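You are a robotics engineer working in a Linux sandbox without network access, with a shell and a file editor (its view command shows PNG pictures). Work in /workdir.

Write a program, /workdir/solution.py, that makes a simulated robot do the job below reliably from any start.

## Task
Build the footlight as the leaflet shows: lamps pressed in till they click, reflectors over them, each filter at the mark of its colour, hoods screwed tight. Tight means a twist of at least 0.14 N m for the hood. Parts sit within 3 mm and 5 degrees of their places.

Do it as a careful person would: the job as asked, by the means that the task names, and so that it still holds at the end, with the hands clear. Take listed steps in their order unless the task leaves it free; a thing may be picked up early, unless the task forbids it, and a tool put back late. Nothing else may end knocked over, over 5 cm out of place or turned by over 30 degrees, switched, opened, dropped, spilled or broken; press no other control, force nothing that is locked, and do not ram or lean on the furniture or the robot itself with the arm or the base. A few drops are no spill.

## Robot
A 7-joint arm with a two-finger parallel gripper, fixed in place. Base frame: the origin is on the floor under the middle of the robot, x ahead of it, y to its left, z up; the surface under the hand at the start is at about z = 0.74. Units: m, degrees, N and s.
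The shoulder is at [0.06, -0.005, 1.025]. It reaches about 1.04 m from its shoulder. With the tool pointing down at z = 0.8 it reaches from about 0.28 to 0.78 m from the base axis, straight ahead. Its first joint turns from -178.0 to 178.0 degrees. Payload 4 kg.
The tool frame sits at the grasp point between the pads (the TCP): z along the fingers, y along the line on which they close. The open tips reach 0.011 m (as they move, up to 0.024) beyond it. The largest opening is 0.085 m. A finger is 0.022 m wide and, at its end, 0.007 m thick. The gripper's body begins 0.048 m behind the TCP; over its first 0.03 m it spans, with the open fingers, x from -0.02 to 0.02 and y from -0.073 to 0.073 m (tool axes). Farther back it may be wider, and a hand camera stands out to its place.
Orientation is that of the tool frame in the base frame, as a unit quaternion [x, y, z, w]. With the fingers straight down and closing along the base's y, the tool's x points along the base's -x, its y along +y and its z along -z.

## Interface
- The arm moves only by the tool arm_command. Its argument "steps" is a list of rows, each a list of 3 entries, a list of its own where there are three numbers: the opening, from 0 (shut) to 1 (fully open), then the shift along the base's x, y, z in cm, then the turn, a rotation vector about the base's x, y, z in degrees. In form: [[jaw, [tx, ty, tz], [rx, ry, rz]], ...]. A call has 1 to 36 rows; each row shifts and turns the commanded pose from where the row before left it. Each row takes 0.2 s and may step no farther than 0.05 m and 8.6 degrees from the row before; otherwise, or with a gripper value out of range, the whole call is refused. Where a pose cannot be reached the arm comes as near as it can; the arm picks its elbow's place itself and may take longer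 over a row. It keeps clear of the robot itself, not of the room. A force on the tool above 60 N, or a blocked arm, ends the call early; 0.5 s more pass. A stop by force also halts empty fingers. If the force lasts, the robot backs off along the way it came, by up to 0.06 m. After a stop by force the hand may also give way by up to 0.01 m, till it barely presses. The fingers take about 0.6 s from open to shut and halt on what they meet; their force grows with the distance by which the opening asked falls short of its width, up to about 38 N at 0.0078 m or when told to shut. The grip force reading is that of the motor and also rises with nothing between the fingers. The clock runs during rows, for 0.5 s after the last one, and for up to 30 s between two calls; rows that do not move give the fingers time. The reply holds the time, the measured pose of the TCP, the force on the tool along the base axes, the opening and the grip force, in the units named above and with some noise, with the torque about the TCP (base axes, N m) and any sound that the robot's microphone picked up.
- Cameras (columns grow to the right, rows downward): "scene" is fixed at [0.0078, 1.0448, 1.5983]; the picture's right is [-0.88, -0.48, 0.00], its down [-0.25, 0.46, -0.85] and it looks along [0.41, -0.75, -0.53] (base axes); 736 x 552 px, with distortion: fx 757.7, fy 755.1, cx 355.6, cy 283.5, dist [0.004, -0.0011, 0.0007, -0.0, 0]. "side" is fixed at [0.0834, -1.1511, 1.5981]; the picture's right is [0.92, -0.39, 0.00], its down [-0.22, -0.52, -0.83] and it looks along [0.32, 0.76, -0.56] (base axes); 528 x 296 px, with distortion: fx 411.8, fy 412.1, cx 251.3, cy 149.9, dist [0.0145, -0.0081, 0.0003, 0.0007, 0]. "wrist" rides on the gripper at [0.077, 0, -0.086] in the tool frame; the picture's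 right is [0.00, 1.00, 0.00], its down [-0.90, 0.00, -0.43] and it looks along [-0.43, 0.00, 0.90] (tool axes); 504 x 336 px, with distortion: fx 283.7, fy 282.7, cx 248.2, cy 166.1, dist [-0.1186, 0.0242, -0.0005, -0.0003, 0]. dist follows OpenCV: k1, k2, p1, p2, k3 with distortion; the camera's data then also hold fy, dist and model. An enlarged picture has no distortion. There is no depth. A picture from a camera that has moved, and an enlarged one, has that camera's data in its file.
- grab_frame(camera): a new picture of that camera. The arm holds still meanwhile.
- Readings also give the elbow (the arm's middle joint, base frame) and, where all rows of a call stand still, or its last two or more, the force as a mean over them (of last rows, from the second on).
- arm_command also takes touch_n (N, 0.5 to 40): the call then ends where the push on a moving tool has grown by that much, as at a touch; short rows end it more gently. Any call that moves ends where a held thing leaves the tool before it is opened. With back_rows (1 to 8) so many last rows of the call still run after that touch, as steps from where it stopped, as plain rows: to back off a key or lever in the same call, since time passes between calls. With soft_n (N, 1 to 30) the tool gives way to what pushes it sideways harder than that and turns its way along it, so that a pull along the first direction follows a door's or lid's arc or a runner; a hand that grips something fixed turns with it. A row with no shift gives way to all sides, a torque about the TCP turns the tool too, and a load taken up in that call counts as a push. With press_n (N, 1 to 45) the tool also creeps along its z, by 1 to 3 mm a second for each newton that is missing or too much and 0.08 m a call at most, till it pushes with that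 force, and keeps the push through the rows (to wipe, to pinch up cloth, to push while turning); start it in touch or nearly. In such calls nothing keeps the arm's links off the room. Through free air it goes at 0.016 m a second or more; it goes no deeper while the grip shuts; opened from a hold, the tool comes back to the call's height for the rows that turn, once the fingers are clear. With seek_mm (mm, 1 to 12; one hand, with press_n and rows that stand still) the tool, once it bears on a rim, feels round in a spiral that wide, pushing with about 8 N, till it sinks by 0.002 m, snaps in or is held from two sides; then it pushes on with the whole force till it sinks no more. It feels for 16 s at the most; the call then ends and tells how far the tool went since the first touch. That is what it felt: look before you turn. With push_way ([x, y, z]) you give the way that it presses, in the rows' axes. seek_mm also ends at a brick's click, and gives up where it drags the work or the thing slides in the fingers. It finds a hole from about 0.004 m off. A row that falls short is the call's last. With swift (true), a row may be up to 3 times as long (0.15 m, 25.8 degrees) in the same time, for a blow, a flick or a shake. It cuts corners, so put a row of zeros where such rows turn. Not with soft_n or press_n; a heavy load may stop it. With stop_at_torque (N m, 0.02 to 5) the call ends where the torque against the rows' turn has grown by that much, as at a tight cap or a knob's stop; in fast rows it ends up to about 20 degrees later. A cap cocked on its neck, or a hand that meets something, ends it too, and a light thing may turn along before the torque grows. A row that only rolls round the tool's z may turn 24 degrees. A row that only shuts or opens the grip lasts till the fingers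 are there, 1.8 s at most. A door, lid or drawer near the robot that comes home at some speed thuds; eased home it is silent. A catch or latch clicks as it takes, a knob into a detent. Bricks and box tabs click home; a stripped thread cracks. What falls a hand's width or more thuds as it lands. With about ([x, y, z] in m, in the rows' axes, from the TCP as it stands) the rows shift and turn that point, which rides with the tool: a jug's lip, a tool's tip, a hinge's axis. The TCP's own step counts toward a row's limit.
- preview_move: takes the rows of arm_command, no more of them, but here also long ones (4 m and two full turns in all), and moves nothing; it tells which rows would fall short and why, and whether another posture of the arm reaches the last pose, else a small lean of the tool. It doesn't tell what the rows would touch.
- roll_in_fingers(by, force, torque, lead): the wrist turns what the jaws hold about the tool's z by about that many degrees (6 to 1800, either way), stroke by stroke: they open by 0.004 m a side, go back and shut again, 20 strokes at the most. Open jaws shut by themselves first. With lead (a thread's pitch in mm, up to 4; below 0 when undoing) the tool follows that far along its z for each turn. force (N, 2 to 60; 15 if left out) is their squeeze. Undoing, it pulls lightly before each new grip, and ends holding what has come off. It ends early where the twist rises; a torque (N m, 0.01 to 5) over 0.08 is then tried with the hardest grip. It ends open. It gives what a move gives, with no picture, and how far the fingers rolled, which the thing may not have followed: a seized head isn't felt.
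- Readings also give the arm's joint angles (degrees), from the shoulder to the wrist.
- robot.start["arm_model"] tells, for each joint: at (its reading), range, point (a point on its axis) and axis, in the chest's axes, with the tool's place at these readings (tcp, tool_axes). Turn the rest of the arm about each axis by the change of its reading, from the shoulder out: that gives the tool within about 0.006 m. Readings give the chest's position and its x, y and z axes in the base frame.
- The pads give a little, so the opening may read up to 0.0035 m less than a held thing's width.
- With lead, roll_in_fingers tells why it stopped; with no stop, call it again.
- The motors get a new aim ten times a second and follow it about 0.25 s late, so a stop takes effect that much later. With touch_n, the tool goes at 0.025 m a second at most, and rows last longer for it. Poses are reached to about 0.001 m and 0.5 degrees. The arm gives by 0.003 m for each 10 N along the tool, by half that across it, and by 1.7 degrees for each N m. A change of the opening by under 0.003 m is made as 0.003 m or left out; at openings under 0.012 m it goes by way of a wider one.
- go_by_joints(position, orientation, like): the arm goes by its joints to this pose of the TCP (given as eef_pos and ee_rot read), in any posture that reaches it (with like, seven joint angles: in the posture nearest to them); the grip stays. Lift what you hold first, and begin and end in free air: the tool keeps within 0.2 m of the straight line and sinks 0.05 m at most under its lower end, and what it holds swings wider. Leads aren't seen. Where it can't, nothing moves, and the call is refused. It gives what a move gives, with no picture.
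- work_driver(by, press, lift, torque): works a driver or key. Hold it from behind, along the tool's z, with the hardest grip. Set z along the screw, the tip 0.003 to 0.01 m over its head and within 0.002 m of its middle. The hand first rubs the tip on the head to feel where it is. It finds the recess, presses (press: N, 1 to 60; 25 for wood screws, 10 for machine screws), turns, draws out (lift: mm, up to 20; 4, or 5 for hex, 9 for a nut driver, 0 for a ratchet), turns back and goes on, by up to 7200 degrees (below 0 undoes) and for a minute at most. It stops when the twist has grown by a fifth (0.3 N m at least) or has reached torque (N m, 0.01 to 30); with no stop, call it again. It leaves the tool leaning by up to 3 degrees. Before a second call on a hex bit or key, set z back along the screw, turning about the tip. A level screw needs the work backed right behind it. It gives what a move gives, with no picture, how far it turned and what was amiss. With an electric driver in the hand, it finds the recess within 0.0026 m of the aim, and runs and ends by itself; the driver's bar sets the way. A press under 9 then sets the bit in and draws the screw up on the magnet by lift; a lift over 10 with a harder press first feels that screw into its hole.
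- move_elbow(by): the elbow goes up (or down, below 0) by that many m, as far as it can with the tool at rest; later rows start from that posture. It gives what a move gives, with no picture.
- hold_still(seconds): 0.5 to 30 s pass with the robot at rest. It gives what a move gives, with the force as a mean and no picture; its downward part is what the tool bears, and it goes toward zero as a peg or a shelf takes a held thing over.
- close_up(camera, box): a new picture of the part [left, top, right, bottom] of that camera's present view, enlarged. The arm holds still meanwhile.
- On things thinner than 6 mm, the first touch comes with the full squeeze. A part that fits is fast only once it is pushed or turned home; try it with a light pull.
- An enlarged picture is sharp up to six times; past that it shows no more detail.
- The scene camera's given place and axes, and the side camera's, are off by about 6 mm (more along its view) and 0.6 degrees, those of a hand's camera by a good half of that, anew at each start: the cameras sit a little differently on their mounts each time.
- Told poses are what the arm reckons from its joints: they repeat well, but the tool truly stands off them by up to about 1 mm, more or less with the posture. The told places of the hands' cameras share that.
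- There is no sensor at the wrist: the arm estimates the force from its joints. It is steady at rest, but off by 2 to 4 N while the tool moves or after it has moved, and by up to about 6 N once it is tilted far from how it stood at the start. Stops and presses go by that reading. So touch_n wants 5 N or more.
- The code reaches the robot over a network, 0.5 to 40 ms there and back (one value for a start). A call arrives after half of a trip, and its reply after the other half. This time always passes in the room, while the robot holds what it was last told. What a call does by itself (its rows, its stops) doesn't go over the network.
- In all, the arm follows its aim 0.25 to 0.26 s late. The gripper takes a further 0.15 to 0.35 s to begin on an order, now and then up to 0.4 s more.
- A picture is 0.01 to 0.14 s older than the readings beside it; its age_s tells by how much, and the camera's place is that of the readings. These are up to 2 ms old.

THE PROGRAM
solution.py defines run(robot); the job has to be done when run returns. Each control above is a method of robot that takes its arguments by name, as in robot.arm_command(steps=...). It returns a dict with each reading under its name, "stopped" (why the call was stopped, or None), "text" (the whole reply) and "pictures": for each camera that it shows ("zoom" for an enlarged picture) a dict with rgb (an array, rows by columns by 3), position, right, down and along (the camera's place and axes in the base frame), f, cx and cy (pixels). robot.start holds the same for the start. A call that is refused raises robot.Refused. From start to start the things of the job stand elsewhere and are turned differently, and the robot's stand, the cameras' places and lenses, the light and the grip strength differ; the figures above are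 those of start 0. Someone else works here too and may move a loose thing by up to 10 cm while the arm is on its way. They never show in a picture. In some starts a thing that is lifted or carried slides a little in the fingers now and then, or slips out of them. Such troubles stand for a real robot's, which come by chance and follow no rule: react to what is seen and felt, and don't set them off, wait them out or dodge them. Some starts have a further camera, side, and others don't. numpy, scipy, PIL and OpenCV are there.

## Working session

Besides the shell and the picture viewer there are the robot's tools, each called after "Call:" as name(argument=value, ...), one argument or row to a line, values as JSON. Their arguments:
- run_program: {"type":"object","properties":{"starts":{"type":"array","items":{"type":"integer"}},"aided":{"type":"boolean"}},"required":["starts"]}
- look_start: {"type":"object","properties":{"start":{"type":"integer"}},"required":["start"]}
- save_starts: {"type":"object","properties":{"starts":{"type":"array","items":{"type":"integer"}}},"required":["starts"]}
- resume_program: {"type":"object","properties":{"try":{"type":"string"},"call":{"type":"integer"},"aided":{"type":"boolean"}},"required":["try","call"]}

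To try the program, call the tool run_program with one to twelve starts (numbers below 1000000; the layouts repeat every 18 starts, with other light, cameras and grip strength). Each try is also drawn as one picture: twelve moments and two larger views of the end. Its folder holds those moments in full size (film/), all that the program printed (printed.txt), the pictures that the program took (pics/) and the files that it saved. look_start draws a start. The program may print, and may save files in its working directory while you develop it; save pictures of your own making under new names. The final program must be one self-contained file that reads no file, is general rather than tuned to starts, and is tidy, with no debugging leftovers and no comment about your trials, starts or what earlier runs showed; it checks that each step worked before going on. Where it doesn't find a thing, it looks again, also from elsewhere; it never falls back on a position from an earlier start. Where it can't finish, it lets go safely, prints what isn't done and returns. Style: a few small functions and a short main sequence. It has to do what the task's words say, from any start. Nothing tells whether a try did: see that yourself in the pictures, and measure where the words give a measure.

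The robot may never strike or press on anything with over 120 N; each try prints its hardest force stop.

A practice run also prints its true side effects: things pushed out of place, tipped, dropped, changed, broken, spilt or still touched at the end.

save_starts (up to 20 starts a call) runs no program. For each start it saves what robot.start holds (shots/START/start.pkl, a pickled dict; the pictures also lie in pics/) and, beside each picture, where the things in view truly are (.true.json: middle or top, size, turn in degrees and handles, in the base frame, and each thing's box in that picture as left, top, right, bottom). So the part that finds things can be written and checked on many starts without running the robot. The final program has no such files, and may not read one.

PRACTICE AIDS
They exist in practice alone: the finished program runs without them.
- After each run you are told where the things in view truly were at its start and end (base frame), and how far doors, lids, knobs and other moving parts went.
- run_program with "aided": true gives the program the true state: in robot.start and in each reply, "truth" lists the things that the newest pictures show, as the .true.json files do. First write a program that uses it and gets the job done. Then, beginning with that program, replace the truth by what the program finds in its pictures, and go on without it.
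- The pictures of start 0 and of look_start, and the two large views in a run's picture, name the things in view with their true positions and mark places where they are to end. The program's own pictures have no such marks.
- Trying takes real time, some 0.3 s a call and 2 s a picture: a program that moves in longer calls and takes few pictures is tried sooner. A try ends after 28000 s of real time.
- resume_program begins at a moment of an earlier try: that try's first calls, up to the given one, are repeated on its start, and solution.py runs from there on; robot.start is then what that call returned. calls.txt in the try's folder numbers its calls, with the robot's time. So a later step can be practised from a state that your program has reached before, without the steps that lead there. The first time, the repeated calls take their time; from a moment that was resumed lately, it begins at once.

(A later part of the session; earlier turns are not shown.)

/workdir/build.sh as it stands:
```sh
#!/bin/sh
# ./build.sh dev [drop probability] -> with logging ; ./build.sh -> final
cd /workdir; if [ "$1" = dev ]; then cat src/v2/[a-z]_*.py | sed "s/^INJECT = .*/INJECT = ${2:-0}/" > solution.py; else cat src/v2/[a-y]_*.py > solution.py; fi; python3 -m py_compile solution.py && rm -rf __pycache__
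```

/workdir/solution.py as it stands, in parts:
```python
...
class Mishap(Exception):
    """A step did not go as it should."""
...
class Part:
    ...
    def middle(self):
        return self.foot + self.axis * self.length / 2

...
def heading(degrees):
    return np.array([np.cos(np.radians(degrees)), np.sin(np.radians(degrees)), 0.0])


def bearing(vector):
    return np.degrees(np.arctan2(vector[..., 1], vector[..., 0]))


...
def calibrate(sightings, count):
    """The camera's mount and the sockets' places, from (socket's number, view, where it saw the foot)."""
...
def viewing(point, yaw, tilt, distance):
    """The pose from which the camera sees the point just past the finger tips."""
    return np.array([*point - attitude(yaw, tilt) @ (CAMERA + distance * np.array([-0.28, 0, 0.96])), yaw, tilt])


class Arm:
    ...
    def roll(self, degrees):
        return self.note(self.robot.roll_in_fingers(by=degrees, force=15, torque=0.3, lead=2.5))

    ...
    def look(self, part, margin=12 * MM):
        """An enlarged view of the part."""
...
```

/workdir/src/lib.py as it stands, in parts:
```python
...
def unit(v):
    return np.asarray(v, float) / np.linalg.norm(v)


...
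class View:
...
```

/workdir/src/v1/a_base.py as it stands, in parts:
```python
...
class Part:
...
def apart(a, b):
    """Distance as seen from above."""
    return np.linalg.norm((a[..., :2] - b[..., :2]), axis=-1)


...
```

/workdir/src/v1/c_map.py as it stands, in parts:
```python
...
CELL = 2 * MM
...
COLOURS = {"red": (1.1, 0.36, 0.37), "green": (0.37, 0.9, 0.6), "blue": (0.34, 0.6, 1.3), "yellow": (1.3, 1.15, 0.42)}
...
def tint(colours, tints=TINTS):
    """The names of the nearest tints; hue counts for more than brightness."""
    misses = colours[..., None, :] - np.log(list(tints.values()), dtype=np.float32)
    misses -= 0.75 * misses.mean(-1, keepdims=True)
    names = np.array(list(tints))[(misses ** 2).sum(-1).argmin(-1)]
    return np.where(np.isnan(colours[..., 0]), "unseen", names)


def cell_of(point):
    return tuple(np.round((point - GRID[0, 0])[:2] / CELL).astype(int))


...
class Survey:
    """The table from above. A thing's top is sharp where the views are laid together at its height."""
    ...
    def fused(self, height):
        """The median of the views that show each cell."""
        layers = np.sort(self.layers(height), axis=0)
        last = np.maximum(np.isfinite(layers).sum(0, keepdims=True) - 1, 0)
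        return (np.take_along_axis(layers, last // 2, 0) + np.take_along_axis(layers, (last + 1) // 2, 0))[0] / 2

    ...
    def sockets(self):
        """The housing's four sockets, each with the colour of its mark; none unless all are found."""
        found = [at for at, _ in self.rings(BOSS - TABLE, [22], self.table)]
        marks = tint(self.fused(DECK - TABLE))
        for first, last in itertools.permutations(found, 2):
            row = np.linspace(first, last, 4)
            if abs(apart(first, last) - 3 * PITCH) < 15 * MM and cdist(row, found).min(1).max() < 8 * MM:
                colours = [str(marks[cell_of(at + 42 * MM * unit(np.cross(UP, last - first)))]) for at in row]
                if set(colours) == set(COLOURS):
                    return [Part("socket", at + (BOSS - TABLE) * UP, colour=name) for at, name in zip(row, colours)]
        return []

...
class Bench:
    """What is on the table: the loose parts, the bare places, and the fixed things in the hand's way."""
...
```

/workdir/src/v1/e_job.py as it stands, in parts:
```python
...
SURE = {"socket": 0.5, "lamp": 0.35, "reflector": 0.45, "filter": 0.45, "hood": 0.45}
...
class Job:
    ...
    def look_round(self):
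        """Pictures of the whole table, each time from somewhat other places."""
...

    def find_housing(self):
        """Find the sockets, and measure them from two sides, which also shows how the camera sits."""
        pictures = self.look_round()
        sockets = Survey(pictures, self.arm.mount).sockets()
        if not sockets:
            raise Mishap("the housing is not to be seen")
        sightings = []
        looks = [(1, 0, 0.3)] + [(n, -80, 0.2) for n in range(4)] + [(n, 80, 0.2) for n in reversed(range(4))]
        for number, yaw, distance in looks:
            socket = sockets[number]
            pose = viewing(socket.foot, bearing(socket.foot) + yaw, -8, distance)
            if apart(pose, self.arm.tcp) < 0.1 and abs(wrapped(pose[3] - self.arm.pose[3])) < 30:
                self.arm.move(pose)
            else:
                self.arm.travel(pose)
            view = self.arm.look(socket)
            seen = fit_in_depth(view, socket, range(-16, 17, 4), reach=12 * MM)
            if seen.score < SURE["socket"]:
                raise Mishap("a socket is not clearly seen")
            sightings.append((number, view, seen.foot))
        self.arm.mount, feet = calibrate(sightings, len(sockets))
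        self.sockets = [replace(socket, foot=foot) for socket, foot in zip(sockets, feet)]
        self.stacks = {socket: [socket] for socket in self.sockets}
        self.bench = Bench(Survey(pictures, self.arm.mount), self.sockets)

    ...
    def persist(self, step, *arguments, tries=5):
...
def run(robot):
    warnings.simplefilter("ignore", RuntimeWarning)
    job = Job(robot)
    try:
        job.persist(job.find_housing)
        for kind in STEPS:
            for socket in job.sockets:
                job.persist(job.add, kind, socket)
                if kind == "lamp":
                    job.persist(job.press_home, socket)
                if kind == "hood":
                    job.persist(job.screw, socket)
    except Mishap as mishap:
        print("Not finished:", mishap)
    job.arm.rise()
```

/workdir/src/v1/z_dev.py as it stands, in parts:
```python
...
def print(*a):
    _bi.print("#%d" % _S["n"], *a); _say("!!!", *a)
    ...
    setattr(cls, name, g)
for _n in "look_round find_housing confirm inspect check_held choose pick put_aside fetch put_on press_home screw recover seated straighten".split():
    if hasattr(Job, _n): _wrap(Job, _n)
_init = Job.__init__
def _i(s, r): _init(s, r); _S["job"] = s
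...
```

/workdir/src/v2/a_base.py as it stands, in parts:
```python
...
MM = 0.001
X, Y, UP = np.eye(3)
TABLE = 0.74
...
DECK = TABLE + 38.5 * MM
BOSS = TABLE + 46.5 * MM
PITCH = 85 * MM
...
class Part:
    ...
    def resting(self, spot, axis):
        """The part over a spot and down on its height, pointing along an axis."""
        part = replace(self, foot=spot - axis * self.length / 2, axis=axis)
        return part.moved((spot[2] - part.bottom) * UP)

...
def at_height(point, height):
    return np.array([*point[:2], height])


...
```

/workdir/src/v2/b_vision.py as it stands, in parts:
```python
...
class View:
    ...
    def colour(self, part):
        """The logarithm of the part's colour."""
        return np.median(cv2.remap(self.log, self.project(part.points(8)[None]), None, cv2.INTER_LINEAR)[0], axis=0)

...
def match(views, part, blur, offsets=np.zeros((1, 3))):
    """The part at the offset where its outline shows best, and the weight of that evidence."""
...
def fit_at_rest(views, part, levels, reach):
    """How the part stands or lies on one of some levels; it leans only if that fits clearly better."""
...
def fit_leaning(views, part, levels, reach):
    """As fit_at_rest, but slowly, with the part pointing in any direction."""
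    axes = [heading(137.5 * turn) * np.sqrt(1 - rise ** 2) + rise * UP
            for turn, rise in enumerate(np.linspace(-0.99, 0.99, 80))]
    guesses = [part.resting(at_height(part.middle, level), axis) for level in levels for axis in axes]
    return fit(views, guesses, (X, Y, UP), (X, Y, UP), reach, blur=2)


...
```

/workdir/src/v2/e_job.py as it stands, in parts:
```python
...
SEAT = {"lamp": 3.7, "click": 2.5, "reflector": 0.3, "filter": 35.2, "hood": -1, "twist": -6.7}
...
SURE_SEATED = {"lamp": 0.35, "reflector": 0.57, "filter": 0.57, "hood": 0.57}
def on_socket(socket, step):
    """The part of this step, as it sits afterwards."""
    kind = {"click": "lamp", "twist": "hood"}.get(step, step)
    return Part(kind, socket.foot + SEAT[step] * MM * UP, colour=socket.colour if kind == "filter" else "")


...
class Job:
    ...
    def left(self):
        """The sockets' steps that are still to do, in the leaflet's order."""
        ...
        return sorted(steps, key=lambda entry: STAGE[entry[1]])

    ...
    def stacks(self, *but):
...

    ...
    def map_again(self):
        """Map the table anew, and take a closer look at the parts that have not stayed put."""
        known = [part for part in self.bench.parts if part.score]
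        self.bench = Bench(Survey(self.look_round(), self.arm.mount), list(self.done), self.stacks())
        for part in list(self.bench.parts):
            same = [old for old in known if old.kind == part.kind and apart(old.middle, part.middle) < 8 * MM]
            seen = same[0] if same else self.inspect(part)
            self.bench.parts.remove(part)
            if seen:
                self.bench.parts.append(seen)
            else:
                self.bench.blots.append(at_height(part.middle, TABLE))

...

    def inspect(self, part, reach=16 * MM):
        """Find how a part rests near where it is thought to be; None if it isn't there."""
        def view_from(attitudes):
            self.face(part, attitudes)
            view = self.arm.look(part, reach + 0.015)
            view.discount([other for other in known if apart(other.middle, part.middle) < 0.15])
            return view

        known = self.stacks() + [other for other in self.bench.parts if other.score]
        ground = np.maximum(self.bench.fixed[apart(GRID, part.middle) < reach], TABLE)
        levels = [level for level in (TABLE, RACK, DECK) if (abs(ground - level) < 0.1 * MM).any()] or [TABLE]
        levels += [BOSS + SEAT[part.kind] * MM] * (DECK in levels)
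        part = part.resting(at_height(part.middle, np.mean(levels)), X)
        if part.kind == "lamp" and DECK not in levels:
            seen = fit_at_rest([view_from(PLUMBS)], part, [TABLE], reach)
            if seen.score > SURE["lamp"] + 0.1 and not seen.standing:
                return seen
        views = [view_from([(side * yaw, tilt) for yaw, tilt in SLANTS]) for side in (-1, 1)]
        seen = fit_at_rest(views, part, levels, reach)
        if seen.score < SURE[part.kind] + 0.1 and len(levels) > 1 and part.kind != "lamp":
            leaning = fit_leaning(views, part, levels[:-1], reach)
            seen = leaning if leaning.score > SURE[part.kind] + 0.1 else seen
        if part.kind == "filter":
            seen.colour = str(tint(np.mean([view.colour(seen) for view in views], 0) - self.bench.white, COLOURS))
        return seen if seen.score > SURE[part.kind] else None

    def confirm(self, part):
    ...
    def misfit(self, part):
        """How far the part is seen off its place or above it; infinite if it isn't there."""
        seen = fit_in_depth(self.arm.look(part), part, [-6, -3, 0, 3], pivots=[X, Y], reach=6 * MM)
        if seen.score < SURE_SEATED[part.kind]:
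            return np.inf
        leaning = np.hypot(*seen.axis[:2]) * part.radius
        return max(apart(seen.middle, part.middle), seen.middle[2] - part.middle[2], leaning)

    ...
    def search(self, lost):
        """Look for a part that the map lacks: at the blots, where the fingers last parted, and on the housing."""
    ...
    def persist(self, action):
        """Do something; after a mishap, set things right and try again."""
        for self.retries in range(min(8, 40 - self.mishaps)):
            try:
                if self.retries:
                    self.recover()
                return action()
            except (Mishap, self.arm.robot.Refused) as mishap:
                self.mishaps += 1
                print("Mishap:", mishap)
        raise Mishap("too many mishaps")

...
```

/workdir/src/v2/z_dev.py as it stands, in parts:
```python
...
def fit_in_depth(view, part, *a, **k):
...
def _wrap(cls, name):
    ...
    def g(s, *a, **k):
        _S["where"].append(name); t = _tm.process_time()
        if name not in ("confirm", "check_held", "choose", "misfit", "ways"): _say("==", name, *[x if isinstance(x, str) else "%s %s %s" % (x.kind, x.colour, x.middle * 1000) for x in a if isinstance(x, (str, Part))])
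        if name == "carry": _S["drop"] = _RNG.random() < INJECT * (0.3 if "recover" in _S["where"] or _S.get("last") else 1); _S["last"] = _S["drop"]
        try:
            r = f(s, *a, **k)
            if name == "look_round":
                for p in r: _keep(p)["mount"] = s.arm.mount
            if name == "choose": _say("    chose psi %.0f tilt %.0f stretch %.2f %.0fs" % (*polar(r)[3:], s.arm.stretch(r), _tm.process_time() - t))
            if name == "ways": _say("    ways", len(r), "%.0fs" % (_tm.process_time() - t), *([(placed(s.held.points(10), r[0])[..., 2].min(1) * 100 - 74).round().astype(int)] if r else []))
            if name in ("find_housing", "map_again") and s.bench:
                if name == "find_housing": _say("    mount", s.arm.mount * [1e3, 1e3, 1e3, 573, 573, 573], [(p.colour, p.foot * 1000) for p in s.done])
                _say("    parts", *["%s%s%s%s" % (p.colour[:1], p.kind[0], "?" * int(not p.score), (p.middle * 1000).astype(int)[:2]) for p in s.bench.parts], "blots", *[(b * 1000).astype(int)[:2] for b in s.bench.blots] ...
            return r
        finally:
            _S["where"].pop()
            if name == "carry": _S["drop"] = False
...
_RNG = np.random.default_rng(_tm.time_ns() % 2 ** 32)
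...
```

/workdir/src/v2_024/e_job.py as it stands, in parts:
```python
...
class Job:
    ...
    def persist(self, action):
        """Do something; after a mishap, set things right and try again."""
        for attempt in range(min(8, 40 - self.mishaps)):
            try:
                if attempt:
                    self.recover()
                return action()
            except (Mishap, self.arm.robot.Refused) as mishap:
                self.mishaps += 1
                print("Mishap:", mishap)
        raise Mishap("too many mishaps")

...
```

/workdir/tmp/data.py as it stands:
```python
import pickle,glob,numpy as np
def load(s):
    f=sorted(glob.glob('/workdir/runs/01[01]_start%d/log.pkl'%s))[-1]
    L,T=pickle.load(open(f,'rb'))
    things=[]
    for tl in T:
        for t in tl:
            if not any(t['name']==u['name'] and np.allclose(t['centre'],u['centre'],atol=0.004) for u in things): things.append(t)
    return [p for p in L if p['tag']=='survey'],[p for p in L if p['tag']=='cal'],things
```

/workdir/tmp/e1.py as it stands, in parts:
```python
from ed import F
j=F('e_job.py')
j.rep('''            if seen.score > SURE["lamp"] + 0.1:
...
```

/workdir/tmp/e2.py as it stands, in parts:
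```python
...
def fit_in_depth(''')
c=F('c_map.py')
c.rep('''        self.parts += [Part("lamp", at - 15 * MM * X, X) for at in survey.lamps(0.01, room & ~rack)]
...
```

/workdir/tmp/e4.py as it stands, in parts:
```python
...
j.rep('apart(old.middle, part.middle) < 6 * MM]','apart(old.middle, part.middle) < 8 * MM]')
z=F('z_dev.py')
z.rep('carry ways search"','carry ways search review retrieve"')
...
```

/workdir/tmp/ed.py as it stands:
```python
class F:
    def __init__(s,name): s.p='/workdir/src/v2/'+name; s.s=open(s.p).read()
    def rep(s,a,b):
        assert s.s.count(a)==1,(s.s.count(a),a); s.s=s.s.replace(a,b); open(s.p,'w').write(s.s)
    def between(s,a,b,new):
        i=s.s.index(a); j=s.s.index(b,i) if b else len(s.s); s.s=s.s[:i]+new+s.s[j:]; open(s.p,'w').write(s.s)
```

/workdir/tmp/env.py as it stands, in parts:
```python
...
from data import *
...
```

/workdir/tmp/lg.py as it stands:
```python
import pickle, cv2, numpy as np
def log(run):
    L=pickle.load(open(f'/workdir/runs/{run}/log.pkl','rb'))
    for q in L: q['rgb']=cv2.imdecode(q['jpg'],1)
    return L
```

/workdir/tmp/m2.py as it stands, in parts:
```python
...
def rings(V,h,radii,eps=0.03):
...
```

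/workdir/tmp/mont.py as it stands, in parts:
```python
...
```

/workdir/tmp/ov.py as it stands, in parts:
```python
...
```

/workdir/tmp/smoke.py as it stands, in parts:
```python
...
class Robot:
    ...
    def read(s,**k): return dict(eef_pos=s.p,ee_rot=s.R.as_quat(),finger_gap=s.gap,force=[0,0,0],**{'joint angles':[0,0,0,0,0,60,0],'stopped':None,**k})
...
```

```bash
cd /workdir && grep -v "^  #" runs/029_start59/trace.txt | cut -c1-220 | grep -v "chose psi" | grep -B32 "row 8/18" | head -40
```

```text
    fit[257] inspect reflector 0.31 [ 565.6 -188.6  799.4] d [19.6 43.9 -4.9] ax [22 97 -4] 41s
== review
== settle reflector  [ 546.  -232.5  806.4] socket yellow [ 546.  -232.5  791.5]
    fit[258] misfit reflector 0.87 [ 546.4 -233.   807.1] d [ 0.4 -0.5  0.7] ax [ 1  1 99] 0s
== settle reflector  [ 462.3 -215.2  806.4] socket blue [ 462.3 -215.2  791.5]
    fit[259] misfit reflector 0.94 [ 462.6 -215.8  806.5] d [ 0.3 -0.7  0.1] ax [ 0  2 99] 0s
== settle reflector  [ 377.6 -197.8  806.4] socket green [ 377.6 -197.8  791.5]
    fit[260] misfit reflector 0.96 [ 378.2 -197.9  806.7] d [ 0.6 -0.1  0.3] ax [ 0  0 99] 0s
== fetch reflector  [ 293.4 -180.   806.4]
!!! Mishap: no reflector is to be seen
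== recover
== map_again
== look_round
    parts h[ 426 -597] h[ 548 -375] h[ 638 -653] h[ 496 -493] yf[ 668 -269] bf[688 -83] rf[ 700 -161] gf[ 702 -345] blots [ 560 -143] [860  38]
== search reflector  [ 293.4 -180.   806.4]
== inspect reflector  [ 560.  -144.   759.6]
    fit[274] inspect reflector 0.80 [ 559.1 -150.   767.7] d [-0.9 -6.   6. ] ax [ 0 66 75] 2s
== retrieve reflector  [ 559.1 -150.   767.7]
== review
== settle reflector  [ 546.  -232.5  806.4] socket yellow [ 546.  -232.5  791.5]
    fit[275] misfit reflector 0.92 [ 546.6 -232.9  806.3] d [ 0.6 -0.4 -0.1] ax [ 1  1 99] 0s
== settle reflector  [ 462.3 -215.2  806.4] socket blue [ 462.3 -215.2  791.5]
    fit[276] misfit reflector 0.96 [ 462.4 -215.6  806.6] d [ 0.2 -0.4  0.2] ax [ 0  0 99] 0s
== settle reflector  [ 377.6 -197.8  806.4] socket green [ 377.6 -197.8  791.5]
    fit[277] misfit reflector 0.95 [ 378.6 -197.8  805.9] d [ 1.   0.  -0.5] ax [ 0  2 99] 0s
== fetch reflector  [ 293.4 -180.   806.4]
== pick reflector  [ 559.1 -150.   767.7]
    fit[278] confirm reflector 0.63 [ 560.3 -148.   767.7] d [1.2 2.  0. ] ax [ 2 66 75] 0s
    fit[279] confirm reflector 0.56 [ 559.9 -149.4  767.7] d [-0.4 -1.4  0. ] ax [ 3 66 75] 0s
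== put_on reflector  [ 293.4 -180.   806.4] socket red [ 293.4 -180.   791.5]
== carry
    ways 114 0s [ 5  5  4  2  2  2  2  2  2  2  5  6  9 10 10 10]
!!! Mishap: INJECTED drop of reflector in row 8/18 at [418 -61 805]
```

```bash
cd /workdir/tmp && python3 - <<'E'
from lg import log
L=log('029_start59')
for q in L:
    if 'levels' in q and abs(q['guess'][1][0]-.54)<.012 and abs(q['guess'][1][1]+.144)<.02: print(q['id'],q['levels'],[round(f[3],2) for f in q['fits']])
E
python3 ov.py 4 375 029_start59:102,103,273,274
```

```text
67 [0.74] [0.4]
103 [0.74] [0.35]
133 [0.74] [0.37]
162 [0.74] [0.32]
189 [0.74] [0.44]
216 [0.74] [0.34]
243 [0.74] [0.34]
274 [0.74] [0.8]
```

View /workdir/tmp/o.png

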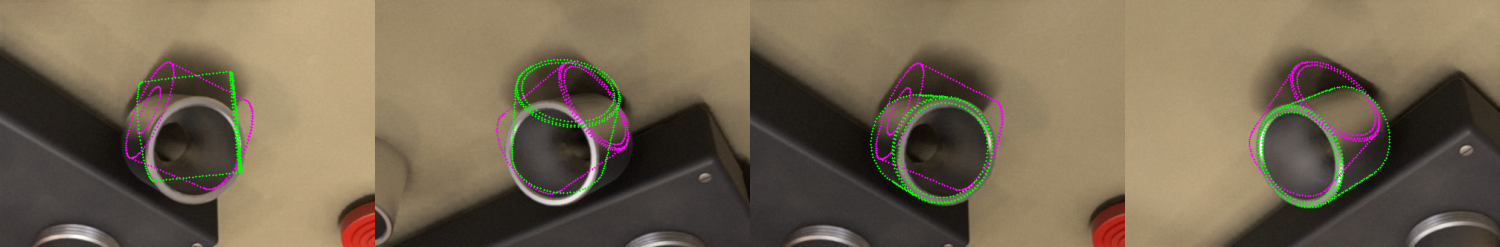

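```bash
cd /workdir/tmp && python3 - <<'E'
from ed import F
f=F('e_job.py')
f.rep('''        levels += [BOSS + SEAT[part.kind] * MM] * (DECK in levels)
        part = part.resting(at_height(part.middle, np.mean(levels)), X)
''','''        seats = [BOSS + SEAT[part.kind] * MM] * (DECK in levels)
        part = part.resting(at_height(part.middle, np.mean(levels + seats)), X)
''')
f.rep('''        seen = fit_at_rest(views, part, levels, reach)
        if seen.score < SURE[part.kind] + 0.1 and len(levels) > 1 and part.kind != "lamp":
            leaning = fit_leaning(views, part, levels[:-1], reach)
''','''        seen = fit_at_rest(views, part, levels + seats, reach)
        if seen.score < SURE[part.kind] + 0.1 and part.kind != "lamp":
            leaning = fit_leaning(views, part, levels, reach)
''')
E
cat > s41.py <<'E'
from env import *
from lg import log
L=log('029_start59')
for i in (67,103,133,162,189,216,243):
    t=time.time(); V=[View(L[k],L[i]['mount']) for k in (i-1,i)]; r=fit_leaning(V,Part(*L[i]['guess']),L[i]['levels'],L[i]['reach'])
    print(i,'%.2f'%r.score,r.middle,r.axis,'%.0fs'%(time.time()-t))
E
python3 s41.py; cd ../runs; grep -h -c snap 029_*/trace.txt; grep -h "== settle" 029_*/trace.txt | wc -l; for f in 029_*/trace.txt; do grep -v "^  #" $f | grep -v "chose psi" | awk -v f=$f '/== review/{r=1} /== (fetch|screw|press)/{r=0} /== settle/&&!r{print f,prev; print; n=2; next} n>0&&/misfit/{print; n--} !/misfit/{n=0} {prev=$0}' | cut -c1-150; done
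```

```text
67 0.79 [ 0.56  -0.149  0.769] [0.009 0.675 0.738] 14s
103 0.93 [ 0.559 -0.149  0.769] [0.022 0.661 0.75 ] 14s
133 0.68 [ 0.561 -0.15   0.769] [-0.048  0.691  0.721] 13s
162 0.84 [ 0.56  -0.149  0.77 ] [-0.002  0.683  0.731] 14s
189 0.83 [ 0.559 -0.149  0.768] [0.056 0.671 0.739] 14s
216 0.33 [ 0.562 -0.151  0.765] [-0.929  0.298 -0.219] 13s
243 0.70 [ 0.56 -0.15  0.77] [0.005 0.683 0.73 ] 14s
4
4
4
4
4
4
74
029_start53/trace.txt     fit[25] misfit lamp 0.50 [ 552.7 -324.1  806.7] d [-2.5 -3.8  1.5] ax [ 3  4 99] 0s
== settle lamp  [ 555.2 -320.3  805.2] socket yellow [ 555.2 -320.3  791.5]
    fit[26] misfit lamp 0.61 [ 555.6 -320.3  804.2] d [ 0.4  0.  -1. ] ax [ 2  6 99] 0s
029_start53/trace.txt     fit[50] misfit lamp 0.53 [ 555.1 -230.9  806.3] d [1.8 3.1 1.1] ax [-3 -6 99] 0s
== settle lamp  [ 553.3 -234.   805.2] socket blue [ 553.3 -234.   791.5]
    fit[51] misfit lamp 0.62 [ 553.7 -234.3  804.6] d [ 0.4 -0.4 -0.6] ax [-1  7 99] 0s
029_start59/trace.txt     fit[36] misfit lamp 0.54 [ 465.5 -214.7  806.2] d [3.3 0.5 1. ] ax [-7 -2 99] 0s
== settle lamp  [ 462.3 -215.2  805.2] socket blue [ 462.3 -215.2  791.5]
    fit[37] misfit lamp 0.64 [ 462.4 -215.6  804.3] d [ 0.1 -0.4 -0.9] ax [ 3  5 99] 0s
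029_start59/trace.txt     fit[50] misfit lamp 0.53 [ 296.4 -181.8  806.4] d [ 3.  -1.8  1.2] ax [-3  3 99] 0s
== settle lamp  [ 293.4 -180.   805.2] socket red [ 293.4 -180.   791.5]
    fit[51] misfit lamp 0.64 [ 294.3 -179.1  802. ] d [ 0.9  0.9 -3.2] ax [ 7  9 99] 0s
029_start63/trace.txt     fit[89] misfit lamp 0.54 [ 539.3 -257.8  806.5] d [-3.  -2.3  1.3] ax [ 7  3 99] 0s
== settle lamp  [ 542.3 -255.5  805.2] socket blue [ 542.3 -255.5  791.5]
    fit[90] misfit lamp 0.62 [ 542.6 -255.5  804.5] d [ 0.3 -0.  -0.7] ax [-5  5 99] 0s
```

```bash
cd /workdir/tmp && cat > s42.py <<'E'
from env import *
from lg import log
import re
def sockets(self,tops):
    found = [at for h,radii in tops for at, _ in self.rings(BOSS - TABLE + h, radii, self.table)]
    marks = tint(self.fused(DECK - TABLE), COLOURS); out=[]
    for first, last in itertools.permutations(found, 2):
        row = np.linspace(first, last, 4)
        if abs(apart(first, last) - 3 * PITCH) < 15 * MM and cdist(row, found).min(1).max() < 8 * MM:
            colours = [str(marks[cell_of(at + 42 * MM * unit(np.cross(UP, last - first)))]) for at in row]
            if set(colours) == set(COLOURS): out.append(row)
    return out
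for r in sys.argv[1:]:
    L=log(r); T=open(f'/workdir/runs/{r}/trace.txt').read()
    feet=np.array([[float(x) for x in m.split(',')] for m in re.findall(r'array\(\[(.*?)\]\)',re.search(r'mount .*',T)[0])])/1000
    ids=[q['id'] for q in L if q['where'].endswith('look_round')][::12]
    for i in ids[1:]:
        if r=='029_start59' and 130<i<260: continue
        last=[q for q in L[:i] if q['where'].endswith('confirm')][-1]['guess'][0]
        S=Survey(L[i:i+12],L[i]['mount']); o=''
        for tops in ([(0,[22])],[(0,[22]),(.039,[19,22]),(.048,[21.7]),(.054,[17.8,27])]):
            rows=sockets(S,tops); o+=' | '+' '.join('%.0f'%(apart(x,feet).max()*1000) for x in rows[:9])
        print(r,i,last,o,flush=True)
E
(timeout 570 python3 s42.py 029_start44 029_start59 029_start53 > a.txt 2>&1 & timeout 570 python3 s42.py 029_start60 029_start63 028_start52 > b.txt 2>&1; wait); cat a.txt b.txt
```

```text
029_start44 66 filter  |  | 3 4 3 4
029_start44 94 hood  |  | 2 2 2 2
029_start44 133 hood  |  | 4 4 2 2 1 1
029_start59 54 reflector  | 1 | 1
029_start59 88 reflector  |  | 1
029_start59 120 reflector  |  | 1
029_start59 261 reflector  |  | 2
029_start59 280 reflector  |  | 1 1
029_start59 307 filter  |  | 4 4
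029_start59 335 filter  |  | 4 4
029_start59 364 hood  |  | 4 2 4 1 4 1
029_start53 29 lamp  | 2 | 2
029_start53 61 lamp  | 2 | 2
029_start53 117 hood  |  | 3 3 1 1 1 1
029_start53 141 hood  |  | 2 2 1 1 1 1
029_start53 164 hood  |  | 3 3 3 3 1 1
029_start53 185 hood  |  | 3 3 3 1 3 1
029_start60 24 lamp  | 1 | 1
029_start60 61 reflector  | 3 | 3
029_start60 101 filter  |  | 3 3 3 3 2 2
029_start60 121 filter  |  | 2 2 1 2 5 5
029_start60 161 hood  |  | 2 2 3 3 2 2
029_start60 179 hood  |  | 2 2 2 2 2 2
029_start63 29 lamp  | 1 | 1
029_start63 55 lamp  | 1 | 1
029_start63 70 lamp  | 1 | 1
029_start63 101 reflector  | 2 | 2
029_start63 160 hood  |  | 2 2 2 2 2 2
028_start52 42 lamp  | 2 | 2
028_start52 62 lamp  | 3 | 3
028_start52 88 reflector  |  | 2 2
028_start52 109 reflector  |  | 1 2
028_start52 135 filter  |  | 1 1
028_start52 163 filter  |  | 1 1 5
```

```bash
cd /workdir/tmp && python3 - <<'E'
from ed import F
f=F('c_map.py')
f.rep('''        """The housing's four sockets, each with the colour of its mark; none unless all are found."""
        found = [at for at, _ in self.rings(BOSS - TABLE, [22], self.table)]
''','''        """The four sockets, bare or built on, each with the colour of its mark; none unless all are found."""
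        tops = [(0, [22]), (0.039, [19, 22]), (0.054, [17.8, 27]), (0.048, [21.7])]
        found = [at for height, radii in tops for at, _ in self.rings(BOSS - TABLE + height, radii, self.table)]
''')
f=F('e_job.py')
f.between('    def find_housing(self','        for part in list(self.bench.parts):','''    def measure_housing(self, sockets):
        """Measure the sockets, or what covers them, from two sides, which also shows how the camera sits."""
        arm, sightings = self.arm, []
        done = list(self.done.values()) or [[] for _ in sockets]
        for yaw, distance, numbers in [(0, 0.3, [1]), (-80, 0.2, [0, 1, 2, 3]), (80, 0.2, [3, 2, 1, 0])]:
            for number in numbers:
                socket, steps = sockets[number], done[number]
                top = on_socket(socket, steps[-1]) if "reflector" in steps else socket
                go = arm.travel if number == numbers[0] else arm.move
                go(viewing(top.middle, bearing(top.foot) + yaw, -8 if yaw else 0, distance))
                view = arm.look(top)
                seen = fit_in_depth(view, top, range(-16, 17, 4), reach=12 * MM)
                if seen.score < SURE["socket"]:
                    raise Mishap("a socket is not clearly seen")
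                sightings.append((number, view, socket.foot + seen.foot - top.foot))
        arm.mount, feet = calibrate(sightings, len(sockets))
        self.done = {replace(socket, foot=foot): steps for socket, foot, steps in zip(sockets, feet, done)}

    def map_table(self):
        """Look over the table, and measure the housing unless it stands where it is known to."""
        pictures = self.look_round()
        sockets = Survey(pictures, self.arm.mount).sockets()
        if not sockets and not self.done:
            raise Mishap("the housing is not to be seen")
        if not self.done or any(apart(new.foot, old.foot) > 7 * MM for new, old in zip(sockets, self.done)):
            self.measure_housing(sockets)
        self.bench = Bench(Survey(pictures, self.arm.mount), list(self.done), self.stacks())

    def map_first(self):
        """Map the table; only the parts that lie will need a closer look."""
        self.map_table()
        for part in self.bench.parts:
            part.score = float(part.standing)

    def map_again(self):
        """Map the table anew, and take a closer look at the parts that have not stayed put."""
        known = [part for part in self.bench.parts if part.score]
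        self.map_table()
''')
f.rep('job.persist(job.find_housing)','job.persist(job.map_first)')
f.rep('''        """How far the part is seen off its place or above it; infinite if it isn't there."""''','''        """How far the part is seen off its place; infinite if it isn't there."""''')
f.rep('''        leaning = np.hypot(*seen.axis[:2]) * part.radius
        return max(apart(seen.middle, part.middle), seen.middle[2] - part.middle[2], leaning)''','''        above, leaning = seen.middle[2] - part.middle[2], np.hypot(*seen.axis[:2]) * part.radius
        return max(apart(seen.middle, part.middle), above, -above - 3.5 * MM, leaning)''')
f=F('z_dev.py')
f.s=f.s.replace('look_round find_housing','look_round measure_housing map_first').replace('("find_housing", "map_again") and s.bench:\n                if name == "find_housing": _say','("map_first", "map_again") and s.bench:\n                _say')
f.rep('''_init = Job.__init__''','''MISLEAD = 0
_ns = Job.next_step
def _next(s):
    n = len(s.left())
    if MISLEAD and not s.retries and n in _S.setdefault("at", [int(_RNG.choice(k)) for k in ([24, 22, 20, 18], [16, 15, 14, 13], [12, 11, 10, 9], [8, 6, 4, 2])]):
        d = heading(_RNG.uniform(0, 360)) * _RNG.uniform(0.012, 0.04); _S["at"].remove(n); print("MISLED by", d * 1000, s.left()[0][1])
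        for k in s.done: k.foot = k.foot + d
        s.bench.fixed = np.roll(s.bench.fixed, (d[:2] / CELL).round().astype(int), (0, 1))
    return _ns(s)
Job.next_step = _next
_init = Job.__init__''')
E
cd ../runs; grep -h " misfit " 02[34689]_*/trace.txt | python3 -c "
import sys,re,collections
D=collections.defaultdict(list)
for l in sys.stdin:
    m=re.search(r'misfit (\w+) .* d \[(.*?)\]',l)
    if m: D[m[1]].append(float(m[2].split()[2]))
for k,v in D.items(): print(k,len(v),sorted(v)[:6],sorted(v)[-6:])"
cd ..; grep -n "find_housing" src/v2/*; ./build.sh dev 0; sed -i 's/^MISLEAD = 0/MISLEAD = 1/' solution.py; awk 'length>120' src/v2/[a-y]*.py
```

```text
lamp 115 [-3.2, -2.3, -1.1, -1.0, -1.0, -0.9] [1.1, 1.2, 1.3, 1.5, 1.6, 1.7]
reflector 171 [-1.2, -1.1, -1.1, -1.1, -0.9, -0.9] [1.2, 1.2, 1.3, 1.3, 1.6, 5.1]
filter 148 [-2.0, -1.9, -1.8, -1.7, -1.4, -1.4] [2.1, 2.1, 2.2, 2.4, 2.5, 3.1]
hood 200 [-1.4, -1.4, -1.3, -1.2, -1.1, -1.1] [0.5, 0.6, 0.6, 0.6, 0.6, 0.7]
```

Call:
run_program(
  starts=[54,57],
)

```text
start 54: the program ran to its end; ended at 2299 s after 1274 calls; force stops 0; side effects: none; picture: runs/030_start54/film.png
truly, at the start (base frame, m): footlight housing middle [0.448, -0.061, 0.768], turned -115.0 degrees; reflector middle [0.657, 0.344, 0.76], turned 107.0 degrees; red filter middle [0.652, 0.041, 0.75], turned 114.0 degrees; reflector middle [0.685, 0.152, 0.76], turned -77.0 degrees; green filter middle [0.686, -0.162, 0.75], turned -70.0 degrees; reflector middle [0.768, 0.394, 0.76], turned 27.0 degrees; blue filter middle [0.736, 0.039, 0.75], turned -80.0 degrees; reflector middle [0.733, 0.266, 0.76], turned 59.0 degrees; yellow filter middle [0.665, -0.075, 0.75], turned -41.0 degrees; lamp middle [0.42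, 0.265, 0.748], turned 90.0 degrees; hood middle [0.427, -0.306, 0.77], turned -136.0 degrees; lamp middle [0.423, 0.19, 0.748], turned 107.0 degrees; hood middle [0.504, -0.46, 0.77], turned 55.0 degrees; lamp middle [0.474, 0.235, 0.748], turned -162.0 degrees; hood middle [0.683, -0.249, 0.77], turned -129.0 degrees; lamp middle [0.649, 0.217, 0.748], turned -48.0 degrees
truly, at the end (base frame, m): footlight housing middle [0.448, -0.06, 0.768], turned -115.0 degrees; reflector middle [0.429, -0.1, 0.807], turned 92.0 degrees; red filter middle [0.502, 0.057, 0.831], turned 117.0 degrees; reflector middle [0.394, -0.177, 0.807], turned -111.0 degrees; green filter middle [0.466, -0.02, 0.831], turned -14.0 degrees; reflector middle [0.502, 0.057, 0.807], turned -55.0 degrees; blue filter middle [0.429, -0.1, 0.831], turned 119.0 degrees; reflector middle [0.466, -0.021, 0.807], turned -24.0 degrees; yellow filter middle [0.394, -0.176, 0.831], turned -51.0 degrees; hood middle [0.394, -0.177, 0.81], turned -91.0 degrees; hood middle [0.43, -0.099, 0.81], turned 116.0 degrees; hood middle [0.466, -0.021, 0.81], turned -95.0 degrees; hood middle [0.502, 0.057, 0.81], turned -32.0 degrees; lamp rack middle [0.573, 0.277, 0.748], turned -90.0 degrees; footlight leaflet middle [0.901, -0.06, 0.873], turned -90.0 degrees
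#49 MISLED by [-21.6  -8.3   0. ] lamp
#79 Mishap: the lamp is not in its place
#340 MISLED by [-15.7 -13.2   0. ] reflector
#365 Mishap: the reflector does not go in
#521 MISLED by [-12.1 -17.5   0. ] filter
#547 Mishap: the filter is not in its place
#648 Mishap: no filter is to be seen
#716 Mishap: no filter is to be seen
#767 Mishap: the filter is not where it was
#808 Mishap: the filter is not where it was
#902 Mishap: no filter is to be seen
#1045 MISLED by [  2.2 -36.7   0. ] hood
#1071 Mishap: the hood does not go in
real 2245 s, cpu 589 s

start 57: the program ran to its end; ended at 1475 s after 908 calls; force stops 0; side effects: none; picture: runs/030_start57/film.png
truly, at the start (base frame, m): footlight housing middle [0.51, -0.12, 0.768], turned -87.0 degrees; reflector middle [0.673, 0.253, 0.76], turned -88.0 degrees; red filter middle [0.69, -0.079, 0.75], turned -160.0 degrees; reflector middle [0.631, 0.145, 0.76], turned 57.0 degrees; green filter middle [0.681, -0.259, 0.75], turned -156.0 degrees; reflector middle [0.778, 0.259, 0.76], turned 176.0 degrees; blue filter middle [0.654, -0.004, 0.75], turned 122.0 degrees; reflector middle [0.707, 0.115, 0.76], turned 73.0 degrees; yellow filter middle [0.641, -0.169, 0.75], turned 110.0 degrees; lamp middle [0.601, 0.234, 0.748], turned 137.0 degrees; hood middle [0.472, -0.382, 0.77], turned 136.0 degrees; lamp middle [0.531, 0.275, 0.763], turned -90.0 degrees; hood middle [0.53, -0.496, 0.77], turned 52.0 degrees; lamp middle [0.443, 0.216, 0.748], turned -129.0 degrees; hood middle [0.618, -0.403, 0.77], turned -65.0 degrees; lamp middle [0.433, 0.11, 0.748], turned -67.0 degrees
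truly, at the end (base frame, m): footlight housing middle [0.511, -0.12, 0.768], turned -87.0 degrees; reflector middle [0.508, -0.077, 0.807], turned -117.0 degrees; red filter middle [0.504, 0.009, 0.831], turned -159.0 degrees; reflector middle [0.518, -0.249, 0.807], turned 18.0 degrees; green filter middle [0.508, -0.077, 0.831], turned -144.0 degrees; reflector middle [0.504, 0.009, 0.807], turned 98.0 degrees; blue filter middle [0.514, -0.161, 0.831], turned 102.0 degrees; reflector middle [0.513, -0.162, 0.807], turned 45.0 degrees; yellow filter middle [0.518, -0.249, 0.831], turned 99.0 degrees; lamp middle [0.503, 0.009, 0.804], turned -14.0 degrees; hood middle [0.518, -0.249, 0.81], turned 150.0 degrees; lamp middle [0.508, -0.077, 0.804], turned -127.0 degrees; hood middle [0.513, -0.163, 0.81], turned -26.0 degrees; lamp middle [0.513, -0.163, 0.804], turned 32.0 degrees; hood middle [0.508, -0.077, 0.81], turned -70.0 degrees; lamp middle [0.518, -0.249, 0.804], turned 7.0 degrees
#197 MISLED by [ 28.2 -14.1   0. ] lamp
#240 Mishap: the lamp does not go in
#351 MISLED by [ -7.4 -20.2   0. ] reflector
#374 Mishap: the reflector does not go in
#564 MISLED by [25.5 -5.8  0. ] filter
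#589 Mishap: the filter is not in its place
#717 MISLED by [14.9 15.7  0. ] hood
#740 Mishap: the hood does not go in
real 1347 s, cpu 137 s
```

```bash
cd /workdir; cp -r src/v2 src/v2_030; grep -c snap runs/030_*/trace.txt; grep -h "mount" runs/030_*/trace.txt | uniq | cut -c1-130;  grep -v "^  #" runs/030_start54/trace.txt | cut -c1-170 | awk '/filter is not in its place/{f=1} /MISLED.*hood/{f=0} f' | grep -E "fit.*(inspect|confirm)|!!!|retrieve|== pick" | head -64
```

```text
runs/030_start54/trace.txt:4
runs/030_start57/trace.txt:4
    mount [ 0.2 -0.3 -3.6 -3.3  1.8  0.2] [('yellow', array([ 394. , -178.3,  786.5])), ('blue', array([ 429.6, -100.3,  786.5])),
    mount [ 0.5  0.4 -3.2 -2.2  1.2  0.2] [('yellow', array([ 394.5, -178.2,  786.5])), ('blue', array([ 430.1, -100.2,  786.5])),
    mount [ 0.5  0.2 -3.  -1.7  1.6  0. ] [('yellow', array([ 394.4, -177.7,  786.5])), ('blue', array([ 430.3, -100.5,  786.5])),
    mount [-0.3 -1.  -3.6 -4.8  3.1 -0.1] [('yellow', array([ 393.9, -178.1,  786.5])), ('blue', array([ 429.3, -100.3,  786.5])),
    mount [ 1.3  0.3 -3.8 -2.5 -0.2  0. ] [('yellow', array([ 394.2, -175.9,  786.5])), ('blue', array([ 429.3, -100.7,  786.5])),
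    mount [-0.6 -0.6 -2.7 -1.8 -0.1 -0. ] [('yellow', array([ 518.2, -249.1,  786.5])), ('blue', array([ 513.5, -163.4,  786.5])),
    mount [ 0.  -1.  -2.2 -2.6 -1.8 -0.3] [('yellow', array([ 518.1, -249.1,  786.5])), ('blue', array([ 513.5, -163.1,  786.5])),
    mount [-0.6 -1.3 -2.2 -2.9  0.1 -0.2] [('yellow', array([ 518. , -249.9,  786.5])), ('blue', array([ 513.5, -163.3,  786.5])),
    mount [-0.1 -0.6 -2.7 -2.1 -1.6 -0.2] [('yellow', array([ 518. , -249.1,  786.5])), ('blue', array([ 513.7, -162.8,  786.5])),
    mount [-0.7 -0.5 -2.8 -1.7 -0.4  0.1] [('yellow', array([ 518.3, -249.2,  786.5])), ('blue', array([ 514.1, -161.1,  786.5])),
!!! Mishap: the filter is not in its place
    fit[154] inspect filter 0.37 [ 358.7 -650.4  731.7] d [ 58.7 -48.4 -29.9] ax [ -3  68 -72] 2s
    fit[154] inspect filter 0.25 [ 314.5 -623.3  759.8] d [ 14.5 -21.3  -1.8] ax [  0 -92  37] 13s
    fit[156] inspect filter 0.26 [ 466.8 -145.6  843.3] d [ 48.9 -27.9  21.6] ax [ 90 -42   0] 8s
    fit[156] inspect filter 0.34 [ 463.2 -162.   800. ] d [ 45.4 -44.3 -21.7] ax [-88  41  19] 37s
    fit[158] inspect filter 0.55 [ 475.3 -122.2  743.4] d [ 46.  -22.  -78.3] ax [ 88 -41 -21] 8s
== retrieve filter green [ 475.3 -122.2  743.4]
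!!! Mishap: no filter is to be seen
    fit[176] inspect filter 0.33 [ 462.9 -151.8  800.1] d [ 45.1 -34.1 -21.6] ax [ 91 -41   0] 8s
    fit[176] inspect filter 0.43 [ 381.4 -135.7  787.9] d [-36.5 -18.  -33.8] ax [ -3   1 -99] 38s
    fit[178] inspect filter 0.46 [ 489.  -115.8  775.7] d [ 59.7 -15.5 -45.9] ax [-93  33   9] 8s
    fit[178] inspect filter 0.40 [ 474.7 -144.2  800.6] d [ 45.4 -43.9 -21.1] ax [-91  41   0] 37s
== retrieve filter green [ 489.  -115.8  775.7]
!!! Mishap: no filter is to be seen
    fit[196] inspect filter 0.39 [ 470.2 -158.3  797.3] d [ 52.4 -40.6 -24.3] ax [ 89 -39 -21] 8s
    fit[196] inspect filter 0.35 [ 463.3 -161.5  799.8] d [ 45.4 -43.8 -21.8] ax [-88  41  19] 37s
    fit[198] inspect filter 0.45 [ 381.6 -136.1  787.9] d [-47.7 -35.8 -33.8] ax [   0    0 -100] 7s
    fit[198] inspect filter 0.35 [ 474.5 -139.3  799.6] d [ 45.2 -39.1 -22.1] ax [ 84 -38 -36] 36s
== retrieve filter blue [ 381.6 -136.1  787.9]
== pick filter blue [ 381.6 -136.1  787.9]
    fit[199] confirm filter 0.30 [ 380.3 -136.3  787.9] d [-1.3 -0.3  0. ] ax [   0    0 -100] 0s
!!! Mishap: the filter is not where it was
    fit[213] inspect filter 0.60 [ 381.3 -135.9  787.9] d [-36.6 -18.2 -33.8] ax [   0    0 -100] 8s
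== retrieve filter blue [ 381.3 -135.9  787.9]
== pick filter blue [ 381.3 -135.9  787.9]
    fit[214] confirm filter 0.33 [ 380.5 -136.4  787.9] d [-0.8 -0.5  0. ] ax [   0    0 -100] 0s
!!! Mishap: the filter is not where it was
    fit[228] inspect filter 0.14 [886.3 166.4 761.6] d [-37.7  10.4   0. ] ax [-55  83   0] 2s
    fit[228] inspect filter 0.16 [909.4 152.2 760.6] d [-14.6  -3.8  -1. ] ax [ -3  85 -52] 13s
    fit[230] inspect filter 0.26 [ 469.2 -140.4  843.3] d [ 51.4 -22.7  21.6] ax [ 90 -41   0] 8s
    fit[230] inspect filter 0.35 [ 462.9 -163.3  813.3] d [ 45.  -45.6  -8.4] ax [ 87 -42 -22] 37s
    fit[232] inspect filter 0.47 [ 381.7 -135.7  787.9] d [-47.6 -35.5 -33.8] ax [   0    0 -100] 8s
    fit[232] inspect filter 0.42 [ 383.6 -134.6  787.2] d [-45.7 -34.3 -34.5] ax [-27 -15 -94] 40s
== retrieve filter green [ 381.7 -135.7  787.9]
== pick filter green [ 381.7 -135.7  787.9]
    fit[233] confirm filter 0.83 [ 380.7 -135.7  787.9] d [-1.   0.1  0. ] ax [   0    0 -100] 0s
    fit[234] confirm filter 0.77 [ 380.8 -135.1  787.9] d [0.1 0.6 0. ] ax [   0    0 -100] 0s
!!! Mishap: no filter is to be seen
    fit[252] inspect filter 0.86 [ 510.  -199.8  749.4] d [  0.    0.2 -12.2] ax [  0   0 -99] 2s
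== pick filter blue [ 510.  -199.8  749.4]
    fit[257] confirm filter 0.86 [ 509.2 -199.9  749.4] d [-0.8 -0.2  0. ] ax [  0   0 -99] 0s
    fit[258] confirm filter 0.85 [ 508.4 -199.8  749.4] d [-0.8  0.1  0. ] ax [  0   0 -99] 0s
    fit[260] inspect filter 0.74 [ 587.8 -160.9  761.6] d [-2.2 -0.8  0. ] ax [-50 -86   0] 2s
== pick filter blue [ 587.8 -160.9  761.6]
    fit[261] confirm filter 0.43 [ 589.  -160.5  761.6] d [1.2 0.4 0. ] ax [-50 -86   0] 0s
    fit[262] confirm filter 0.52 [ 588.2 -159.9  761.6] d [-0.8  0.6  0. ] ax [-48 -87   0] 0s
== pick filter green [ 688.  -160.   749.4]
    fit[265] confirm filter 0.81 [ 687.2 -160.9  749.4] d [-0.8 -0.9  0. ] ax [  0   0 100] 0s
    fit[266] confirm filter 0.85 [ 686.  -162.2  749.4] d [-1.3 -1.3  0. ] ax [  0   0 100] 0s
== pick filter red [652.   42.  749.4]
    fit[269] confirm filter 0.82 [652.5  41.  749.4] d [ 0.5 -1.   0. ] ax [  0   0 100] 0s
    fit[270] confirm filter 0.77 [652.7  41.1 749.4] d [0.2 0.1 0. ] ax [  0   0 100] 0s
```

```bash
cd /workdir/tmp && cat > s43.py <<'E'
from env import *
from lg import log
import re
out=[]
for d in sorted(glob.glob('/workdir/runs/0[23][034689]_*/log.pkl'))[int(sys.argv[1])::2]:
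    r=d.split('/')[-2]
    if r<'023': continue
    L=log(r); white=Survey(L[:12],np.zeros(6)).white; want=None
    for l in open(f'/workdir/runs/{r}/trace.txt'):
        m=re.match(r'== (put_on|settle) filter (\w+)',l)
        if m: want=m[2]
        if l.startswith('== review'): want=None
        m=re.match(r'\s+fit\[(\d+)\] misfit filter ([\d.]+)',l)
        if m and want and float(m[2])>.57:
            q=L[int(m[1])]; c=View(q,q['mount']).colour(Part(*q['fits'][-1][:3]))-white
            x=c-np.log(list(COLOURS.values())); x-=.75*x.mean(-1,keepdims=True); D=dict(zip(COLOURS,np.linalg.norm(x,axis=1)))
            out.append((round(float(min(v for k,v in D.items() if k!=want)-D[want]),2),want,r,q['id']))
print(len(out),sorted(out)[:6])
E
(timeout 570 python3 s43.py 0 > a.txt 2>&1 & timeout 570 python3 s43.py 1 > b.txt 2>&1; wait); cat a.txt b.txt
```

```text
90 [(0.55, 'blue', '029_start44', 109), (0.58, 'yellow', '024_start62', 76), (0.59, 'blue', '029_start60', 138), (0.59, 'yellow', '024_start58', 68), (0.6, 'yellow', '023_start50', 85), (0.6, 'yellow', '023_start56', 64)]
70 [(0.57, 'red', '029_start63', 176), (0.6, 'blue', '030_start57', 164), (0.6, 'yellow', '023_start51', 78), (0.6, 'yellow', '024_start59', 80), (0.6, 'yellow', '024_start61', 60), (0.61, 'blue', '029_start45', 98)]
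```

```bash
cd /workdir/tmp && python3 - <<'E'
from ed import F
f=F('e_job.py')
f.rep('''    def inspect(self, part, reach=16 * MM):''','''    def colour_of(self, part, views):
        """The colour that a filter shows; other parts have none."""
        colour = np.mean([view.colour(part) for view in views], 0) - self.bench.white
        return str(tint(colour, COLOURS)) if part.kind == "filter" else ""

    def inspect(self, part, reach=16 * MM):''')
f.rep('''        if part.kind == "filter":
            seen.colour = str(tint(np.mean([view.colour(seen) for view in views], 0) - self.bench.white, COLOURS))
        return seen if seen.score > SURE[part.kind] else None
''','''        return replace(seen, colour=self.colour_of(seen, views)) if seen.score > SURE[part.kind] else None
''')
f.rep('''        seen = fit_in_depth(self.arm.look(part), part, [-6, -3, 0, 3], pivots=[X, Y], reach=6 * MM)
        if seen.score < SURE_SEATED[part.kind]:
''','''        view = self.arm.look(part)
        seen = fit_in_depth(view, part, [-6, -3, 0, 3], pivots=[X, Y], reach=6 * MM)
        if seen.score < SURE_SEATED[part.kind] or self.colour_of(seen, [view]) != part.colour:
''')
f.rep('''        for self.retries in range(min(8, 40 - self.mishaps)):
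            try:
                if self.retries:
''','''        for attempt in range(min(8, 40 - self.mishaps)):
            self.retries = attempt
            try:
                if attempt:
''')
E
cd ..; ./build.sh; awk 'length>120' solution.py; wc -l solution.py; grep -n -i -E "inject|mislead|open\(|pickle|start [0-9]|trial|debug|TODO" solution.py; python3 - <<'E'
import ast,re
src=open('/workdir/solution.py').read(); t=ast.parse(src)
names=[n.name for n in ast.walk(t) if isinstance(n,(ast.FunctionDef,ast.ClassDef))]+[x.id for n in t.body if isinstance(n,ast.Assign) for x in ast.walk(n.targets[0]) if isinstance(x,ast.Name)]+[a.asname or a.name for n in t.body if isinstance(n,(ast.Import,ast.ImportFrom)) for a in n.names]
print('unused:',[n for n in names if len(re.findall(r'\b'+n+r'\b',src))<2])
E
cp -r src/v2 src/v2_final1; md5sum solution.py
```

```text
1256 solution.py
unused: ['run']
c5ee873be40919c108c64da74d0394e5  solution.py
```

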